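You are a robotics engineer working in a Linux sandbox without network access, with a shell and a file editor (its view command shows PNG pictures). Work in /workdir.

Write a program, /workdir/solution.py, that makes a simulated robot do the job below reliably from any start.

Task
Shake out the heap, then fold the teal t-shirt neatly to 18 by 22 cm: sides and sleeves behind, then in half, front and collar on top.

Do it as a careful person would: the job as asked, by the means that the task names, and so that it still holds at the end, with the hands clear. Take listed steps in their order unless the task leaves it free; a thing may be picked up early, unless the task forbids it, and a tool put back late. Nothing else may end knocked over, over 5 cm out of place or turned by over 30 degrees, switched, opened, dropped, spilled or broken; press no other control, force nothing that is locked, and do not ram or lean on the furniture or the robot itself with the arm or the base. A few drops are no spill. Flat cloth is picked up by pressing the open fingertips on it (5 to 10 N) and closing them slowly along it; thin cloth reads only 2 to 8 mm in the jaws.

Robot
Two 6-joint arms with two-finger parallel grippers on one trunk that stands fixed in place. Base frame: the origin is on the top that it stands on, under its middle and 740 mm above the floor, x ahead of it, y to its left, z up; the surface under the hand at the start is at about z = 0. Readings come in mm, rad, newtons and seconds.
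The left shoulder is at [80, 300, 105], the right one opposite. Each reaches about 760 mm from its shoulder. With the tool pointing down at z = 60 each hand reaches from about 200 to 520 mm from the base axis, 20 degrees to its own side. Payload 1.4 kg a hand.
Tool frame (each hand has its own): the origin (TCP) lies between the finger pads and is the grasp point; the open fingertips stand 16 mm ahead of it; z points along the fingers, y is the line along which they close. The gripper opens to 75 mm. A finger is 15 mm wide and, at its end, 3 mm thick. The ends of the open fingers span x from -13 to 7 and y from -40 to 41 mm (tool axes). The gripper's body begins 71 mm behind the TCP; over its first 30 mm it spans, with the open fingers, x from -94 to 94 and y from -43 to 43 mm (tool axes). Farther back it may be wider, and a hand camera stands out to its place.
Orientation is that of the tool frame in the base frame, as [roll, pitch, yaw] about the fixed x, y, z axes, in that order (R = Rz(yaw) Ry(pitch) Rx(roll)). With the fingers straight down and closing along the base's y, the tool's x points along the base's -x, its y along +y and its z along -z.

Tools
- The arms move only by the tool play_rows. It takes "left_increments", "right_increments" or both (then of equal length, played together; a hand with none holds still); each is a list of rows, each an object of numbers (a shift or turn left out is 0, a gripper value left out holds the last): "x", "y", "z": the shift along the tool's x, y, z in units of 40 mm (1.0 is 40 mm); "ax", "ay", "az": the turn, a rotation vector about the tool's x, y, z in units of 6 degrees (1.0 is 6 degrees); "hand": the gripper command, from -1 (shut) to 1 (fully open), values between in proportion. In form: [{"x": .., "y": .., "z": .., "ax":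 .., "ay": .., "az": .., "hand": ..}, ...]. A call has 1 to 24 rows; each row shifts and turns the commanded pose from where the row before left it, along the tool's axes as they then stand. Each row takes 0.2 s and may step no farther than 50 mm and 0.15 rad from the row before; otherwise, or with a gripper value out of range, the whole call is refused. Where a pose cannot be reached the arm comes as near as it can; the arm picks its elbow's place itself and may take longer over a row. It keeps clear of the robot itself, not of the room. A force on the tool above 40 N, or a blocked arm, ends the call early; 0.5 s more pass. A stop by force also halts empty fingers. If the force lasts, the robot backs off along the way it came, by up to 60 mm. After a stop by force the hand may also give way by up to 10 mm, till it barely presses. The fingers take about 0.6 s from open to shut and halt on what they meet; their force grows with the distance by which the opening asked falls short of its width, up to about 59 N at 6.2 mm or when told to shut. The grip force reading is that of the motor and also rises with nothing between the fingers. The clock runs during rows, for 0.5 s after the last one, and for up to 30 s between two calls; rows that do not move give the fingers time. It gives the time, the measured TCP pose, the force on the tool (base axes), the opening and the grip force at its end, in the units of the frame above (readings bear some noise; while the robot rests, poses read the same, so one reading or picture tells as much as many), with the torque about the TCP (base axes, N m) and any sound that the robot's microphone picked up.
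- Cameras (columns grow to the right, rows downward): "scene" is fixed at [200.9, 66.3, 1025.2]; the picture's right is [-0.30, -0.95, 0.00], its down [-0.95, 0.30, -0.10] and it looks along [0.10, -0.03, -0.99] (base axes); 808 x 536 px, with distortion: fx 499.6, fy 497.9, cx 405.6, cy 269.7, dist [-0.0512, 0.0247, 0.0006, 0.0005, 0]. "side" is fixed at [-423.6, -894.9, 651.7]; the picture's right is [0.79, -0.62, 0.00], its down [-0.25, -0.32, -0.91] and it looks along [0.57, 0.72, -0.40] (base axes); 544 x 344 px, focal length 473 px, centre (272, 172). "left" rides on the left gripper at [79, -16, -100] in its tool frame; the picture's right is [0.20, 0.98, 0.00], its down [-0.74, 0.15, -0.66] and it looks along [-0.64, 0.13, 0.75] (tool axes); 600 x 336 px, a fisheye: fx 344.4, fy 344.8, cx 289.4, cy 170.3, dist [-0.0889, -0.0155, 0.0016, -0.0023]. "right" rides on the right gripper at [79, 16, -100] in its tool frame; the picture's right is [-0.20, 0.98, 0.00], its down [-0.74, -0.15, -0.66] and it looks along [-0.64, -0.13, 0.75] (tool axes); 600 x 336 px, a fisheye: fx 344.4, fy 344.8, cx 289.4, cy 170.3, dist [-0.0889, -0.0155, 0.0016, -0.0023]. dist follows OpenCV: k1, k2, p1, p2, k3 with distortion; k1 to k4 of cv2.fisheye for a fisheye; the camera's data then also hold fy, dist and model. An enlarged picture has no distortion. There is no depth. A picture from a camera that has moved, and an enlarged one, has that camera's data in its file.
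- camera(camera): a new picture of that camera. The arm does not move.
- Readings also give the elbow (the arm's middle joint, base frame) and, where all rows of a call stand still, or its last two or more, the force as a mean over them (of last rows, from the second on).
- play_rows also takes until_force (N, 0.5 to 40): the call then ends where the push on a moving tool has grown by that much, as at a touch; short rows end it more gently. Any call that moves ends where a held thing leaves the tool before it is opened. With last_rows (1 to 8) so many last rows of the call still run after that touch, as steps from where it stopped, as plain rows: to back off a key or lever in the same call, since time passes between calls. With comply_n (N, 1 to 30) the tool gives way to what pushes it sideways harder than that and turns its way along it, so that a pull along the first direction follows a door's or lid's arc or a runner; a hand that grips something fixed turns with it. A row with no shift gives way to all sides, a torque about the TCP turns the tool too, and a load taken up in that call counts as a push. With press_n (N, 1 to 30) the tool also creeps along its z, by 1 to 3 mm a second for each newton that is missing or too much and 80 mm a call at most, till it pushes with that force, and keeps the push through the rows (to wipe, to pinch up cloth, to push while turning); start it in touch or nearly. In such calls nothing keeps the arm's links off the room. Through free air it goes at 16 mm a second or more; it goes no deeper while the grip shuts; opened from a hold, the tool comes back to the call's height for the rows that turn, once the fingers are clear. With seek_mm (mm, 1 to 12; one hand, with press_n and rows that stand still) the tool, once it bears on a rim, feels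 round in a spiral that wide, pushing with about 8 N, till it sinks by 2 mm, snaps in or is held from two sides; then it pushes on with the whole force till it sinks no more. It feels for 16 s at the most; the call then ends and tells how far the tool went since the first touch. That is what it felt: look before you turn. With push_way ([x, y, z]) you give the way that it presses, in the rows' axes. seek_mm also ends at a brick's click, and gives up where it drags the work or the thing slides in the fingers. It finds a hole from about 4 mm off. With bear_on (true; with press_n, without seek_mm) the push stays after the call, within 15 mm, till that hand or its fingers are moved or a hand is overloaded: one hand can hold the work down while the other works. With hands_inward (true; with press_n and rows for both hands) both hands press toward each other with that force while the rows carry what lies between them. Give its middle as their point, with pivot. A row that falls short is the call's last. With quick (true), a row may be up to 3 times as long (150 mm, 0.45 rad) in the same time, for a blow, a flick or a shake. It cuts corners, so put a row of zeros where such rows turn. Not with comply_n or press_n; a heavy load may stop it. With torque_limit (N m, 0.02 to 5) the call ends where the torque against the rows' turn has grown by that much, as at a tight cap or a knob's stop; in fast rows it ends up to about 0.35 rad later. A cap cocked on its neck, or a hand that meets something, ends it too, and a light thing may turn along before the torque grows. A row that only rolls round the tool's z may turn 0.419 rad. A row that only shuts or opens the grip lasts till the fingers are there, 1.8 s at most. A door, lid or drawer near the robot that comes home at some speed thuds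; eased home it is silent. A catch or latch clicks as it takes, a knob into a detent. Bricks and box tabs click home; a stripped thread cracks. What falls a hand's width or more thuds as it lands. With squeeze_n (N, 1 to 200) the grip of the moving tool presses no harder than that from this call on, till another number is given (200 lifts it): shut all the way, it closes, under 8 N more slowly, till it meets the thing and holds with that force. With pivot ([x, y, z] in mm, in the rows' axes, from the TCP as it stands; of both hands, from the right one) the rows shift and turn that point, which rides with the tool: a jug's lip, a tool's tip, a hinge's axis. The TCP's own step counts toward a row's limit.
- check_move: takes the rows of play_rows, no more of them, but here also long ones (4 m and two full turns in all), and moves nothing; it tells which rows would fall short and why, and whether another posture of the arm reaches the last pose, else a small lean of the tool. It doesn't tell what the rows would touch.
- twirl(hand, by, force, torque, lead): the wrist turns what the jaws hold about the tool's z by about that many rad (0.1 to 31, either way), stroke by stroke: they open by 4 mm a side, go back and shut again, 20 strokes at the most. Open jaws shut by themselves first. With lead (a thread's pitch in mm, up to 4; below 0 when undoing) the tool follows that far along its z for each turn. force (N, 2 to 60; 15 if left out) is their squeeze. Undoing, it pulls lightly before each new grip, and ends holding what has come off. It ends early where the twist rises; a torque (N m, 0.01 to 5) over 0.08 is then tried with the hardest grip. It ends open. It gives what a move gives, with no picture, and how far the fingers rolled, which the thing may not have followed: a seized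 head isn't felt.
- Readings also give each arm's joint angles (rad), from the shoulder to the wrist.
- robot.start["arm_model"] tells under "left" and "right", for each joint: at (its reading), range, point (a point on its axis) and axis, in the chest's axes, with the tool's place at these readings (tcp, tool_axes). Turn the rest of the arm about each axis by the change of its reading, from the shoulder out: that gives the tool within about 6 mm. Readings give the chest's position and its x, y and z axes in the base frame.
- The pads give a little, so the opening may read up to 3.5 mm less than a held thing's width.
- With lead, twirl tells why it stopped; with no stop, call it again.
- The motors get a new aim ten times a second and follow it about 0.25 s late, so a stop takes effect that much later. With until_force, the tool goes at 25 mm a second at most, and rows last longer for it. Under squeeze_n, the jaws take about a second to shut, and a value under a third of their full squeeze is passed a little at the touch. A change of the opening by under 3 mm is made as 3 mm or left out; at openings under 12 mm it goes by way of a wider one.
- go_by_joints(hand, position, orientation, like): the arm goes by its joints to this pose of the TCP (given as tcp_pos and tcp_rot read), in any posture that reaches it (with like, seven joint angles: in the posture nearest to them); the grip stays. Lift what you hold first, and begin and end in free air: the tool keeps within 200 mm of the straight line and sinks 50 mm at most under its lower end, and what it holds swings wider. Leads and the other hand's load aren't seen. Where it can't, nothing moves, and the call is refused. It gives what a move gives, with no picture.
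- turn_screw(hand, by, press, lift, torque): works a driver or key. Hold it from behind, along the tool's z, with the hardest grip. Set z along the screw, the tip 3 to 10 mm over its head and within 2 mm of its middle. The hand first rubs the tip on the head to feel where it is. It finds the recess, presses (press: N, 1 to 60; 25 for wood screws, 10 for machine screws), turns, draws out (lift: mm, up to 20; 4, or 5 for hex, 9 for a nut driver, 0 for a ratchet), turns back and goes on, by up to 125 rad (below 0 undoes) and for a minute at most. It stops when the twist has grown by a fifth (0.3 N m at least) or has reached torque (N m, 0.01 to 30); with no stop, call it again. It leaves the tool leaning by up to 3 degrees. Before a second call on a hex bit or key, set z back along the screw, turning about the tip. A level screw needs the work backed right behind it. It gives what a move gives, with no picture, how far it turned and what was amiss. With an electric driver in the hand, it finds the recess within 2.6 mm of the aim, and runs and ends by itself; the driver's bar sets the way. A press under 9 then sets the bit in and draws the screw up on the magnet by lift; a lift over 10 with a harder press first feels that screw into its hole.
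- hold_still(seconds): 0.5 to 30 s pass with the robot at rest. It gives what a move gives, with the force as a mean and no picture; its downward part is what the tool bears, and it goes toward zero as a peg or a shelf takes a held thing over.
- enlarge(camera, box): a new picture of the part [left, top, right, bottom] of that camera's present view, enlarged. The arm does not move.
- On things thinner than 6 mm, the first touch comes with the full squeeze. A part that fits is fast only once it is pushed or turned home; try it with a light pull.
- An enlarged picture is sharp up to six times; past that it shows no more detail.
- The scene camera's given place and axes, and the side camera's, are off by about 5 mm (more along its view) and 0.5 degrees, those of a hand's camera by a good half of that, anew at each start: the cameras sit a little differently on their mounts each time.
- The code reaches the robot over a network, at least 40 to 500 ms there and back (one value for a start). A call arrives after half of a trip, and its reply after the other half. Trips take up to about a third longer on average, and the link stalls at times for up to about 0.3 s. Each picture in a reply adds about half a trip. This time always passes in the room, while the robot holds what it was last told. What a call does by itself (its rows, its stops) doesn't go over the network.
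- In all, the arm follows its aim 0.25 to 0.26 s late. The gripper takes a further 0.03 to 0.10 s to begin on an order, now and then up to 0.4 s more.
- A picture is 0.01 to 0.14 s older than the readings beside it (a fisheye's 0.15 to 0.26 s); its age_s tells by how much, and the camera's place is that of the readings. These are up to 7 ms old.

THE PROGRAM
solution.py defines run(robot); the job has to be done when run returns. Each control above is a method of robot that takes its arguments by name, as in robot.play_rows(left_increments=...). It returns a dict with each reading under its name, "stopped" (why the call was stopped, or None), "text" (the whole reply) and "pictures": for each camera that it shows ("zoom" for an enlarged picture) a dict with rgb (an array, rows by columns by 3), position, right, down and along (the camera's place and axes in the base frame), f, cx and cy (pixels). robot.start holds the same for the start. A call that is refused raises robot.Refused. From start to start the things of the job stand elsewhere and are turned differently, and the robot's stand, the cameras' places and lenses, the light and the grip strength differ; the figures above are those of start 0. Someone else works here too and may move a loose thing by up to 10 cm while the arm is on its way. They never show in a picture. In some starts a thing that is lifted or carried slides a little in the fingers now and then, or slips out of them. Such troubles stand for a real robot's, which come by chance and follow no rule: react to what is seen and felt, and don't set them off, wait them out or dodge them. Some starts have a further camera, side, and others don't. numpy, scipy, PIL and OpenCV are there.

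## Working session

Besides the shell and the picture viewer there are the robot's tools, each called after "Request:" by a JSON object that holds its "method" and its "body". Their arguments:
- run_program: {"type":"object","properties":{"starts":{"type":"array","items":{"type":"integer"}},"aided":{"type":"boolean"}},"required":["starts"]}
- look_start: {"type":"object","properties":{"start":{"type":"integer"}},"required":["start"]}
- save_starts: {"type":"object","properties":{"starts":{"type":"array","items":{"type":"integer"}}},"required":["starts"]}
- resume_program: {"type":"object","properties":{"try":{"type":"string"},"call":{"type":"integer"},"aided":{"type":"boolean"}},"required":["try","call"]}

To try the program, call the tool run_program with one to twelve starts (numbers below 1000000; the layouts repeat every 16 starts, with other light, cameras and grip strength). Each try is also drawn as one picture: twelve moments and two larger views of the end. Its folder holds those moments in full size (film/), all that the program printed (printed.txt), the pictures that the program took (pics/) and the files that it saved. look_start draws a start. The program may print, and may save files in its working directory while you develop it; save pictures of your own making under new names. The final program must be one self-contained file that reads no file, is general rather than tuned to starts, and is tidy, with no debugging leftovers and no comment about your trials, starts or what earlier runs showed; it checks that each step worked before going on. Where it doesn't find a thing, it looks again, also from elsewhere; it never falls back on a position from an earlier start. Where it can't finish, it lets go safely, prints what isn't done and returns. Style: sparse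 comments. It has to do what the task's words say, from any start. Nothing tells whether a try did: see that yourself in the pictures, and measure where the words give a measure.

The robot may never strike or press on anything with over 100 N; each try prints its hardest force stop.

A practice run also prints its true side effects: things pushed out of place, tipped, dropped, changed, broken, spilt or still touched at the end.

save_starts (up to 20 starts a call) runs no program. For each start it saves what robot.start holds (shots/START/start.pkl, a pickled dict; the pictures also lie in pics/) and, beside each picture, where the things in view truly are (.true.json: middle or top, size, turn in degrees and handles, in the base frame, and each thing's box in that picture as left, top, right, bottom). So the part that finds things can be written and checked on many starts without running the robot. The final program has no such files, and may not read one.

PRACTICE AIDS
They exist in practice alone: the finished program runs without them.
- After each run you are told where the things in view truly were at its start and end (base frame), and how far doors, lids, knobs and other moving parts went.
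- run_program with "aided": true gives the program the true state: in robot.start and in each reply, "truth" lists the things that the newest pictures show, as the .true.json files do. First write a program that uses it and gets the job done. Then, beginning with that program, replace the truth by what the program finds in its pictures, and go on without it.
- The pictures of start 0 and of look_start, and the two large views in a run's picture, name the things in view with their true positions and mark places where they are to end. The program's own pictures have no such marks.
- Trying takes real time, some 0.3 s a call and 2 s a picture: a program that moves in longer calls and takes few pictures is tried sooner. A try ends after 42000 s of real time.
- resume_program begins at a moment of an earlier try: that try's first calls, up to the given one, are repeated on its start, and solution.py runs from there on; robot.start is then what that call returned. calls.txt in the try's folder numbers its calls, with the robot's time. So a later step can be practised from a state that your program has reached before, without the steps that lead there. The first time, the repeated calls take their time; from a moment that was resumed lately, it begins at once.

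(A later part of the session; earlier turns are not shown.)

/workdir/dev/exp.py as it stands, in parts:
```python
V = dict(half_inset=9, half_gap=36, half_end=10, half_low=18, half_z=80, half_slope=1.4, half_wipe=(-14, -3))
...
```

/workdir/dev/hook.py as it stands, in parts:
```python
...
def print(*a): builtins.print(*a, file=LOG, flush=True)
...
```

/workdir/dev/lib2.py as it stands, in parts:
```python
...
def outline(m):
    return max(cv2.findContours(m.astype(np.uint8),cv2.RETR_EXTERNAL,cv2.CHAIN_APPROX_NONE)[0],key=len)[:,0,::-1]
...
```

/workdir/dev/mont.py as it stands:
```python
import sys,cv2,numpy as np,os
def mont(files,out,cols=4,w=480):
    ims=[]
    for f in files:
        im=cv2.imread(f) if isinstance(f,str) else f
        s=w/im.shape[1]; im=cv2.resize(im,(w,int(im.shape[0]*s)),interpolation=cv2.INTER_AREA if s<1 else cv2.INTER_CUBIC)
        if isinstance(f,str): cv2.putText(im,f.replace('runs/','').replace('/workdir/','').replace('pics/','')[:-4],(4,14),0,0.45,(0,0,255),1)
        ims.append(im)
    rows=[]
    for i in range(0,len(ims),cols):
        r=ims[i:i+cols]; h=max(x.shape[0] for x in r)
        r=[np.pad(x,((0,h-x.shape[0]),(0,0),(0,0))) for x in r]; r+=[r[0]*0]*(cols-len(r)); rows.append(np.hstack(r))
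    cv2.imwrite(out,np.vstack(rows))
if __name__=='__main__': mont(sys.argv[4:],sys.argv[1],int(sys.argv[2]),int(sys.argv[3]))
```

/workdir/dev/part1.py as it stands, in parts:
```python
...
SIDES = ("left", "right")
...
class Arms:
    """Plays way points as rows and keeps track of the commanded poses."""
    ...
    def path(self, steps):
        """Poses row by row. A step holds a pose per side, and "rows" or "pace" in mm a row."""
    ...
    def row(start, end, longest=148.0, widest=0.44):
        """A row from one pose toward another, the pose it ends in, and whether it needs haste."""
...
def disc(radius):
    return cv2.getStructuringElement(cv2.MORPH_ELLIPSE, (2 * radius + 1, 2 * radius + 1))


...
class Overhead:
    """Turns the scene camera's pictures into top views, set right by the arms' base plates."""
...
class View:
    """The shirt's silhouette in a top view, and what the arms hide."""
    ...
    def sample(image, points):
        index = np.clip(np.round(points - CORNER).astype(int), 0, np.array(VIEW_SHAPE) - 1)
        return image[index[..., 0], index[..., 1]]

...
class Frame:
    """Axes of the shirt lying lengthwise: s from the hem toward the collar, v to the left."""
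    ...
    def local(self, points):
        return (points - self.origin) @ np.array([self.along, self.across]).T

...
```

View /tmp/m.png

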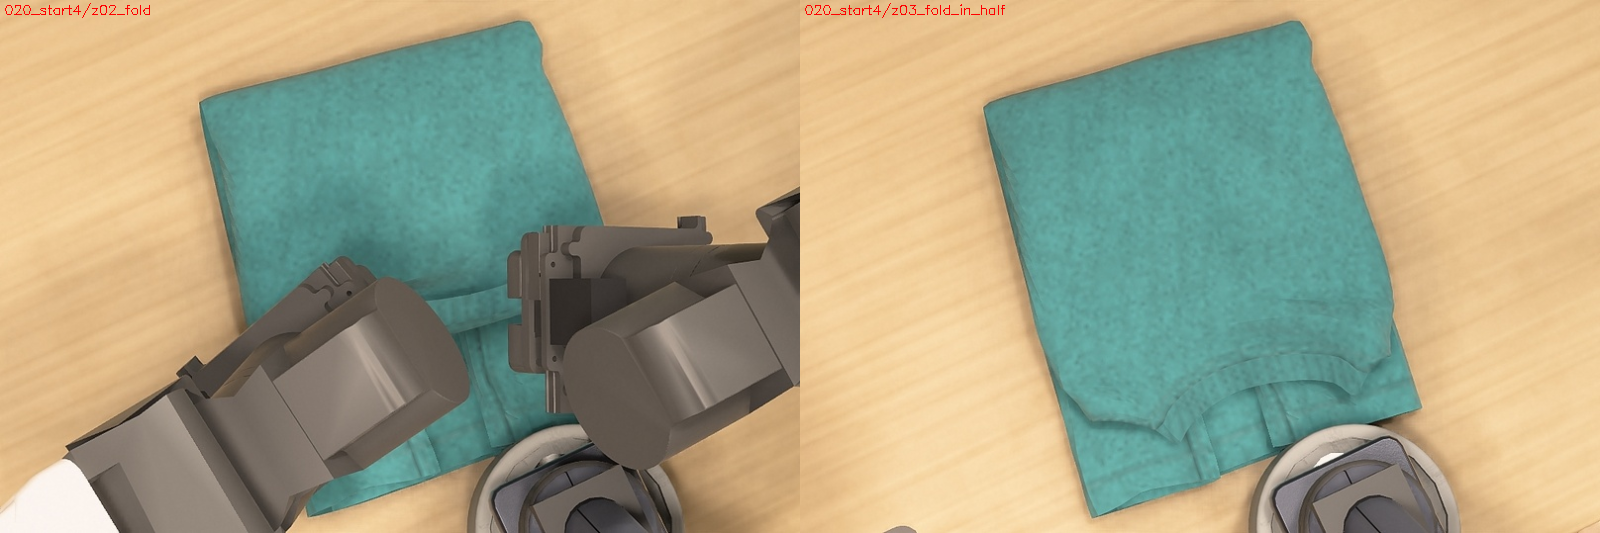

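```bash
cd /workdir; for r in runs/009*; do echo $r $(ls $r/v*.jpg | xargs -n1 basename | tr '\n' ' '); done; F=""; for s in 0 1 2 4 5 6 9 14; do L=$(ls runs/009_start$s/v*.jpg | head -7); n=$(echo $L | wc -w); F="$F $L"; while [ $n -lt 7 ]; do F="$F $(echo $L | awk '{print $NF}')"; n=$((n+1)); done; done; python3 dev/mont.py /tmp/m.png 7 270 $F
```

```text
runs/009_start0 v01_take_hold.jpg v02_take_tail.jpg v03_spread.jpg v04_spread.jpg v05_spread.jpg v06_spread.jpg v07_take_tail.jpg v08_spread.jpg v09_spread.jpg v10_spread.jpg v11_take_tail.jpg v12_spread.jpg
runs/009_start1 v01_take_hold.jpg v02_take_tail.jpg v03_spread.jpg v04_spread.jpg v05_take_hold.jpg v06_lay_by_hem.jpg v07_fold_sleeves.jpg v08_fold_sleeves.jpg
runs/009_start14 v01_take_hold.jpg v02_take_tail.jpg v03_spread.jpg v04_take_tail.jpg v05_spread.jpg v06_spread.jpg v07_take_hold.jpg v08_spread.jpg v09_spread.jpg v10_take_tail.jpg v11_spread.jpg v12_spread.jpg v13_take_hold.jpg v14_lay_by_hem.jpg v15_fold_sleeves.jpg
runs/009_start2 v01_take_hold.jpg v02_take_tail.jpg v03_spread.jpg v04_take_tail.jpg v05_spread.jpg v06_take_tail.jpg v07_spread.jpg v08_take_tail.jpg v09_spread.jpg v10_take_tail.jpg v11_spread.jpg v12_take_tail.jpg v13_spread.jpg v14_take_hold.jpg
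runs/009_start4 v01_take_hold.jpg v02_take_tail.jpg v03_spread.jpg v04_spread.jpg v05_take_hold.jpg v06_spread.jpg v07_spread.jpg v08_take_tail.jpg v09_spread.jpg v10_spread.jpg v11_take_hold.jpg v12_spread.jpg v13_spread.jpg v14_take_tail.jpg v15_spread.jpg v16_spread.jpg
runs/009_start5 v01_take_hold.jpg v02_take_tail.jpg v03_spread.jpg v04_spread.jpg v05_spread.jpg v06_spread.jpg v07_take_tail.jpg v08_spread.jpg v09_spread.jpg v10_take_hold.jpg v11_spread.jpg v12_spread.jpg v13_take_tail.jpg
runs/009_start6 v01_take_hold.jpg v02_take_tail.jpg v03_spread.jpg v04_spread.jpg v05_spread.jpg v06_spread.jpg v07_take_tail.jpg v08_spread.jpg v09_take_tail.jpg v10_spread.jpg v11_spread.jpg v12_spread.jpg v13_spread.jpg
runs/009_start9 v01_take_hold.jpg v02_take_tail.jpg v03_spread.jpg v04_spread.jpg v05_spread.jpg v06_spread.jpg v07_take_hold.jpg v08_spread.jpg v09_take_tail.jpg v10_spread.jpg v11_spread.jpg v12_take_hold.jpg v13_spread.jpg
```

View /tmp/m.png

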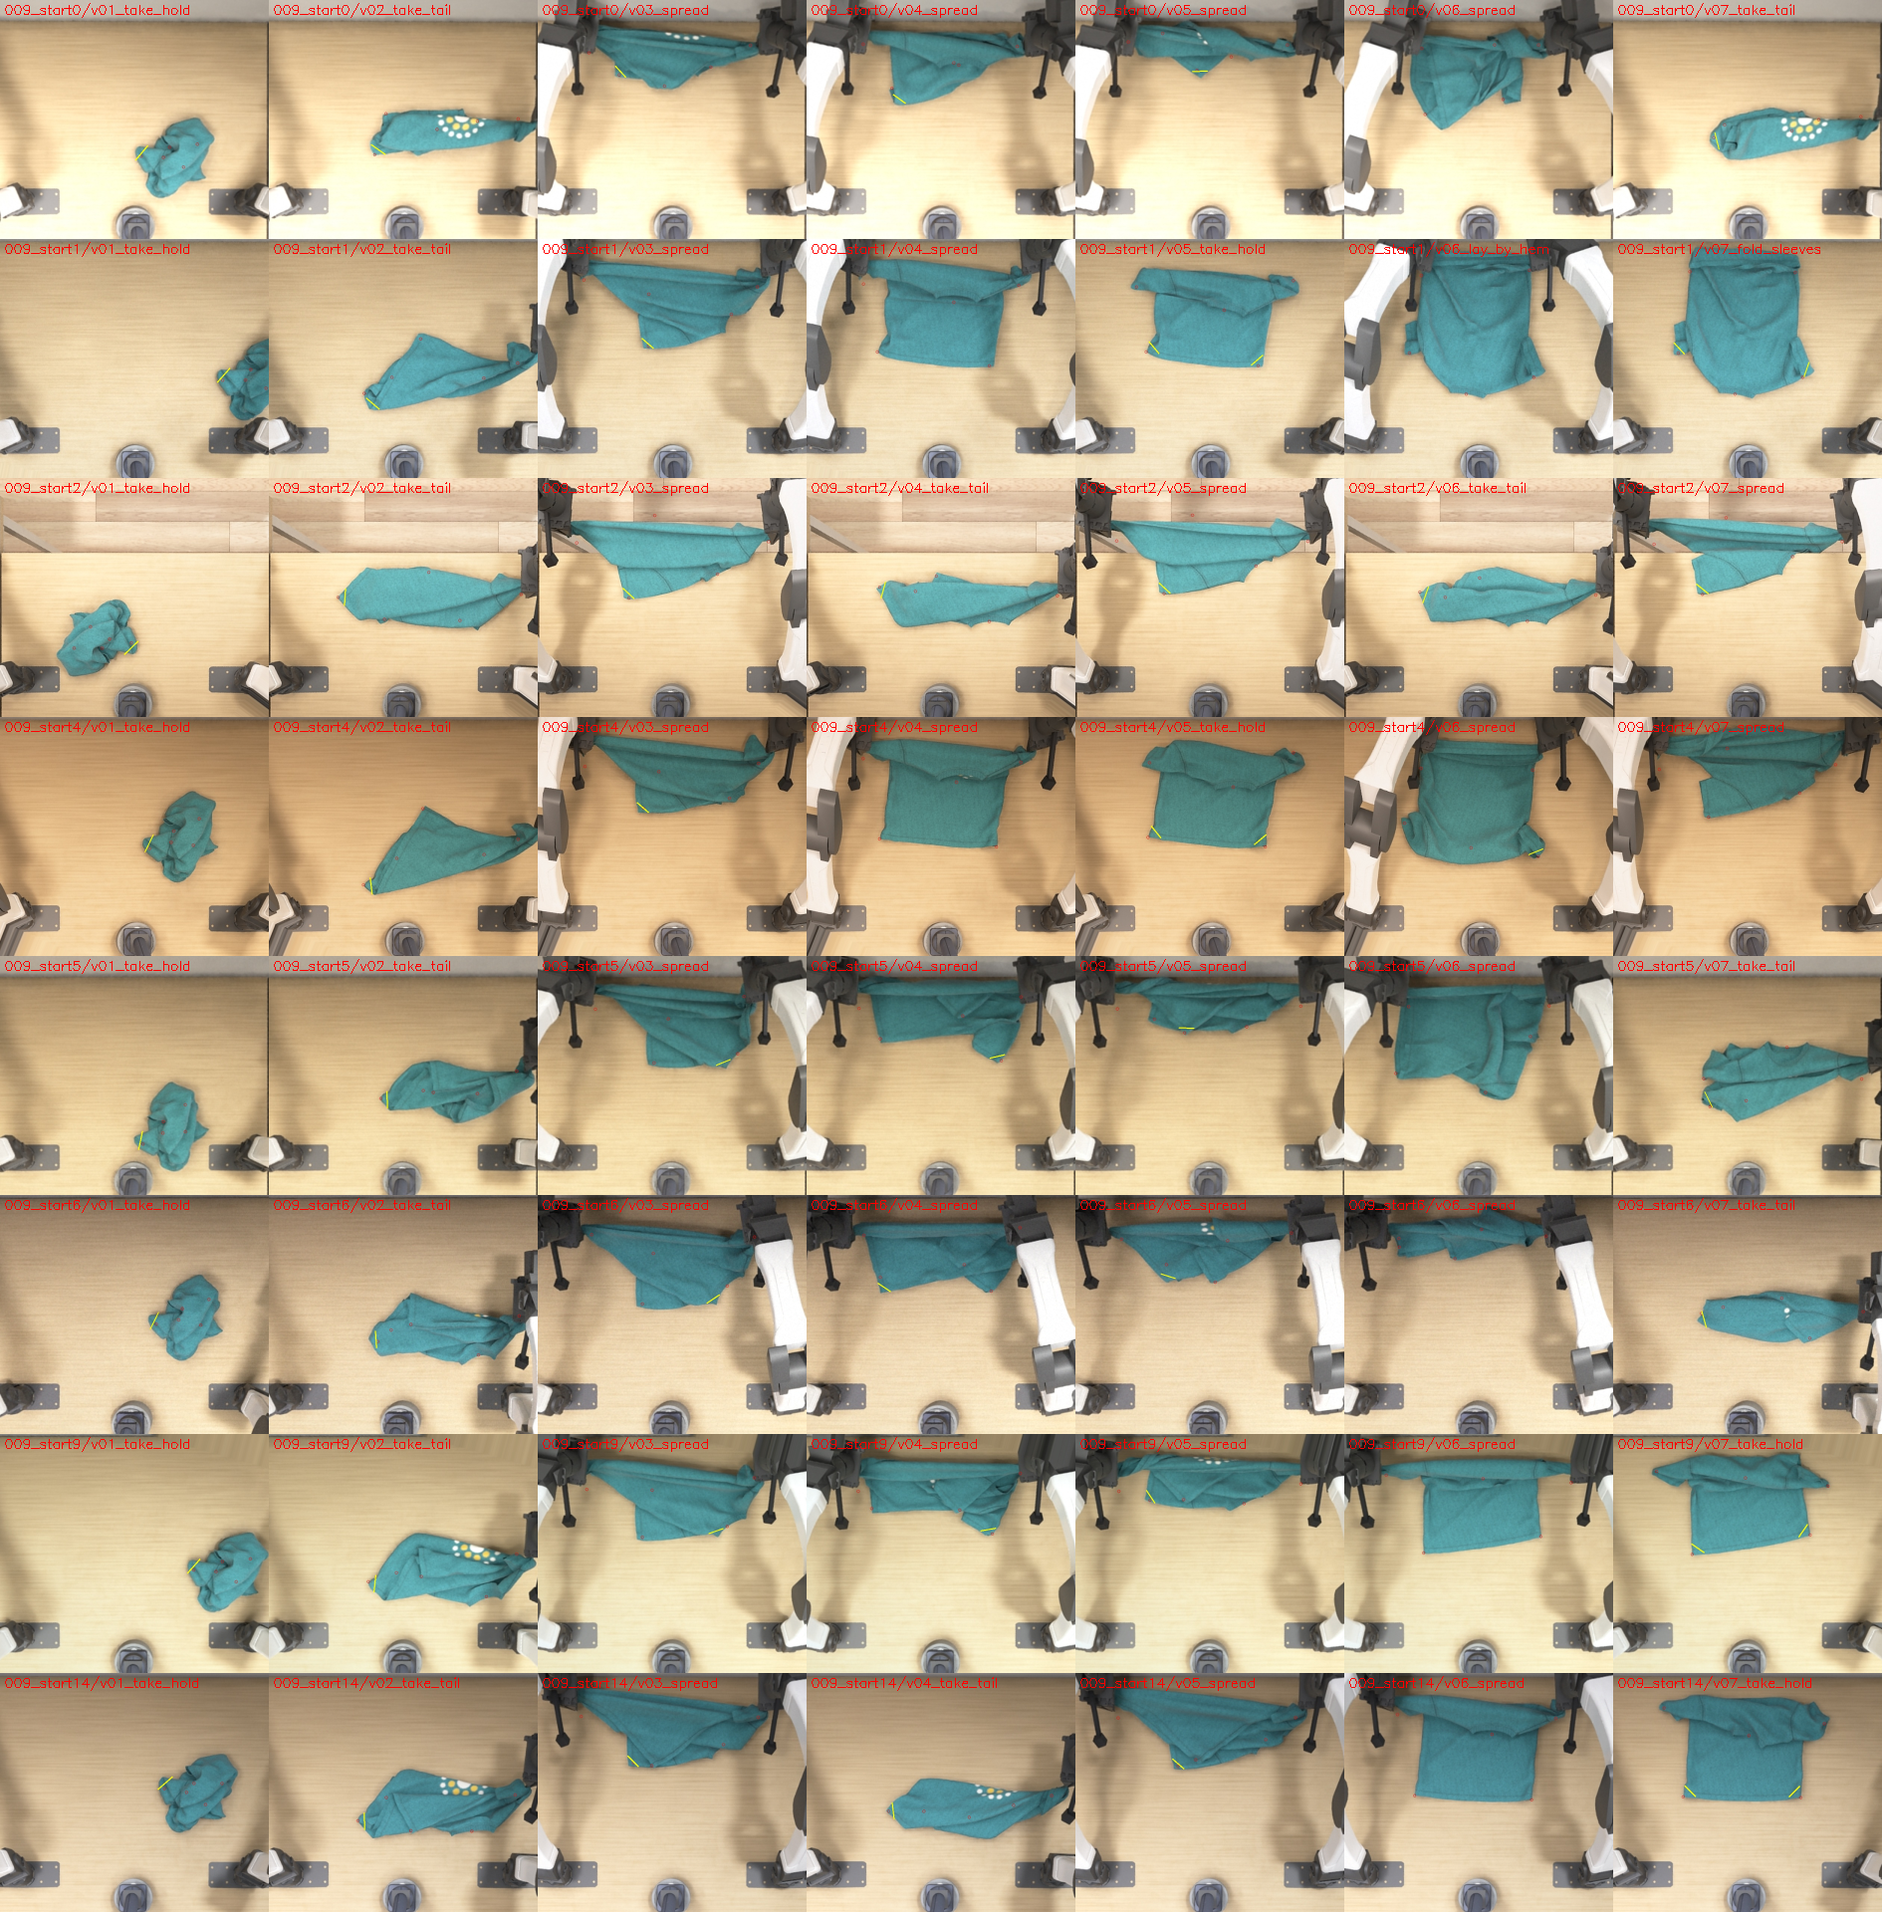

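```bash
cd /workdir; python3 dev/mont.py /tmp/m.png 6 320 runs/010_start1/v*.jpg; grep -E "v[0-9][0-9]_|setback" runs/010_start1/log.txt | cut -c1-170
```

```text
#1    v01_take_hold area 81376 print 0 open 0.57 top 43.0 [[297, 170, 2], [260, -130, 2], [488, -224, 1], [471, 196, 1], [409, -39, 15]]
setback: the right hand fell short
setback: the left hand fell short
#11    v02_spread area 62412 print 0 open 0.46 top 90.0 [[426, 144, 55], [334, -30, 69], [155, -97, 17], [262, 159, 23], [230, 44, 2]]
#13    v03_regrip area 68107 print 0 open 0.49 top 90.0 [[478, 164, 12], [337, -32, 70], [155, -97, 17], [262, 159, 23], [230, 44, 2]]
setback: the right hand fell short
#27    v04_spread area 65028 print 0 open 0.42 top 82.0 [[408, -40, 5], [434, -220, 67], [304, -87, 4], [443, 216, 67], [380, 139, 2]]
#29    v05_regrip area 67073 print 0 open 0.45 top 72.0 [[407, -45, 5], [434, -219, 67], [304, -91, 4], [529, 207, 7], [381, 127, 2]]
#31    v06_regrip area 67085 print 0 open 0.45 top 72.0 [[407, -45, 5], [434, -220, 67], [304, -91, 4], [529, 207, 7], [381, 127, 2]]
setback: the place to pinch is out of reach
#35    v07_take_tail area 56557 print 0 open 0.38 top 107.0 [[298, -114, 1], [275, -300, 103], [253, -109, 1], [339, 129, 1], [227, 78, 2]]
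#42    v08_spread area 74046 print 0 open 0.5 top 77.0 [[383, -37, 4], [437, -218, 67], [262, -128, 2], [451, 227, 59], [309, 118, 3]]
#44    v09_regrip area 74740 print 0 open 0.51 top 71.0 [[383, -37, 4], [438, -218, 67], [262, -128, 1], [454, 223, 1], [309, 118, 4]]
#52    v10_spread area 51179 print 105 open 0.34 top 82.0 [[377, -112, 7], [440, -194, 67], [369, 77, 19], [387, 179, 1], [444, 211, 43]]
#54    v11_regrip area 52677 print 0 open 0.36 top 69.0 [[376, -112, 7], [441, -194, 67], [369, 73, 18], [387, 179, 1], [464, 219, 21]]
#61    v12_spread area 40051 print 306 open 0.31 top 81.0 [[350, -32, 4], [438, -214, 67], [383, -56, 1], [472, 211, 59], [412, 151, 5]]
```

View /tmp/m.png

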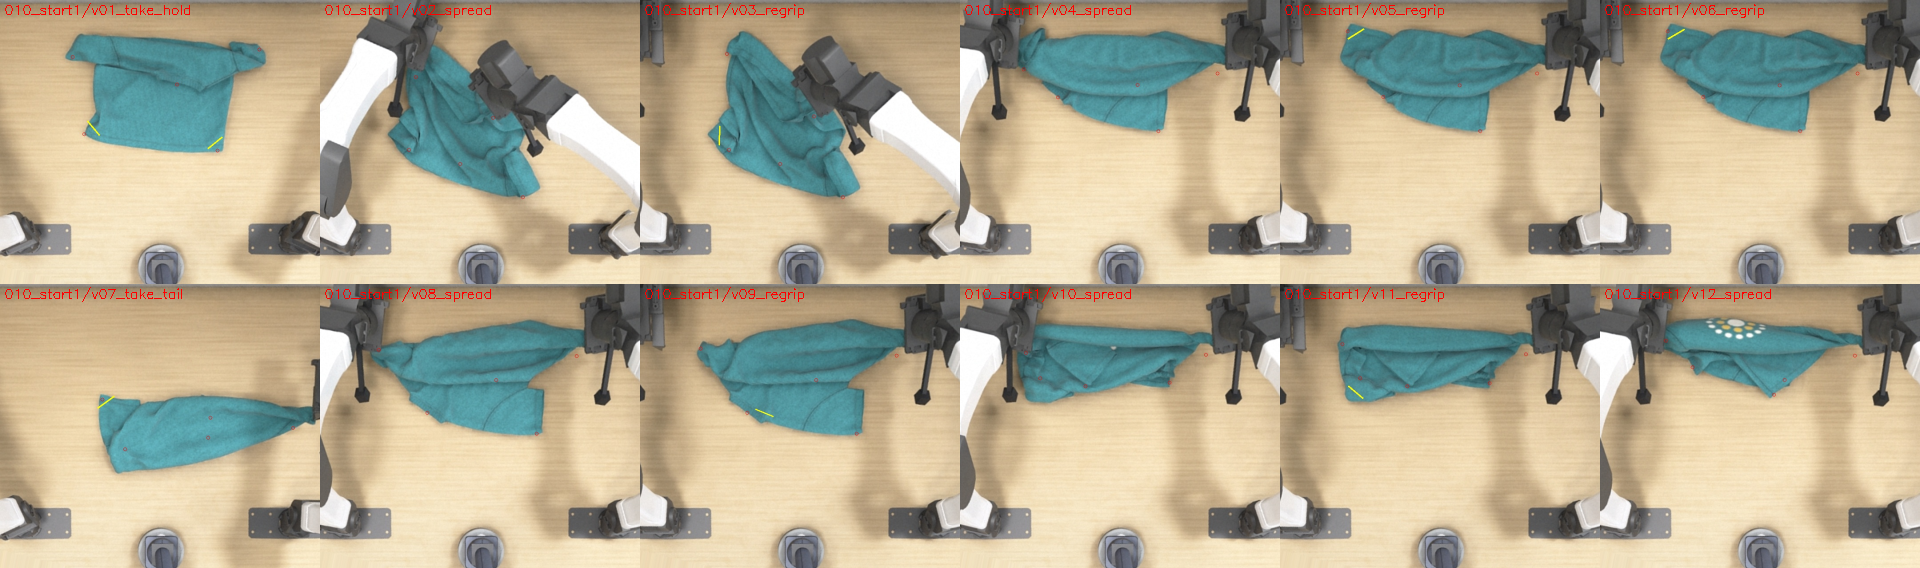

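```bash
cd /workdir; cat > dev/off.py <<'E'
exec(open('/workdir/dev/part1.py').read())
import pickle,glob,os
class R: pass
def load(f,first=None):
    d=pickle.load(open(f,'rb')); no=int(f.split('_start')[-1].split('/')[0])%16
    st=pickle.load(open(f'/workdir/shots/{no}/start.pkl','rb')) if first is None else None
    ov=Overhead(st['pictures']['scene'] if first is None and int(f.split('_start')[-1].split('/')[0])<16 else pickle.load(open(first or sorted(glob.glob(os.path.dirname(f)+'/v*.pkl'))[0],'rb'))['scene'])
    r=R(); r.start=d['read']; arms=Arms(r,590)
    return View(ov,d['scene'],arms),d,arms
E
python3 - <<'E'
import sys; sys.path.insert(0,'dev')
from off import *
for run in ('015','016','017','019'):
    fs=sorted(glob.glob(f'runs/{run}*/v0[2-6]*.pkl')); V=[load(f) for f in fs]; fr=Frame(V[0][0])
    for f,(v,d,a) in zip(fs,V):
        ok=~v.sample(cv2.dilate(np.uint8(v.hidden),disc(5)),v.outline).astype(bool)
        s,w=fr.local(v.outline[ok]).T; row=[]
        for sg in (1,-1):
            row.append(' '.join('%4.0f'%(w*sg)[(abs(s-c)<10)&(w*sg>55)].max(initial=0) for c in range(20,400,40)))
        print(f[5:8],f.split('/')[-1][:3],' | '.join(row),[d['read'][k+'_opening'] for k in SIDES])
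E
```

```text
015 v02  147  151  157  157  158  157  201  198  180  152 |  151  153  154  155  155  153  181  178  183  173 [75.0, 74.6]
015 v03   95   91   90   89    0    0    0    0   82   82 |  150  153   93    0    0  152  180  179  183  172 [2.0, 1.6]
015 v04   94   92   91   89   88   88   85   84   84   82 |  150  153  153  154  155  152  180  179  183  172 [74.9, 75.0]
016 v02  147  151  157  157  158  157  201  198  180  152 |  151  153  154  155  155  153  181  178  183  173 [75.0, 74.6]
016 v03   78   78   77   78   78    0    0    0    0   78 |  141  144  145    0    0  147  177  177  182  164 [2.0, 3.1]
016 v04   79   79   79   81   81   80   80   81   81   78 |  141  144  146  148  149  147  177  177  182  164 [74.9, 74.8]
016 v05    0   69   70    0    0    0   76   77   78   76 |   87   81   82   82   81    0   57    0    0    0 [2.3, 4.5]
016 v06   72   75   77   79   79   79   79   79   79   76 |   86   81   82   82   81   78   75   72   68   66 [75.0, 74.9]
017 v02  147  151  157  157  158  157  201  198  180  152 |  151  153  154  155  155  153  181  178  183  173 [75.0, 74.6]
017 v03  100   98   97   97   97    0    0    0    0   93 |  144  146   86    0    0  148  178  177  182  165 [2.0, 1.8]
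017 v04  101   98   98   98   98   98   96   95   95   93 |  144  147  148  150  150  148  178  177  182  165 [74.9, 74.5]
017 v05   90   89   88    0    0   93   92   93   93   92 |   89  112   75   75   75    0   63    0    0    0 [2.7, 3.5]
017 v06   90   89   90   92   93   94   93   93   93   92 |   94   93   76   76   76   74   73   72   73   72 [75.0, 74.8]
019 v02  147  151  157  157  158  157  201  198  180  152 |  151  153  154  155  155  153  181  178  183  173 [75.0, 74.6]
019 v03   95   97   97   97   96    0    0    0    0   90 |  151  153    0    0  129  152  180  178  183  172 [1.6, 2.2]
019 v04   97   98   99   99   98   96   94   93   93   90 |  151  153  153  154  154  152  181  178  183  172 [74.6, 74.9]
019 v05   89   92    0    0    0   92   90   90   90   88 |   82   80   79   77   77   77   78   78    0    0 [2.7, 5.9]
019 v06   90   92   93   93   93   92   90   90   90   88 |   82   81   80   79   78   78   78   79   80   81 [75.0, 75.0]
```

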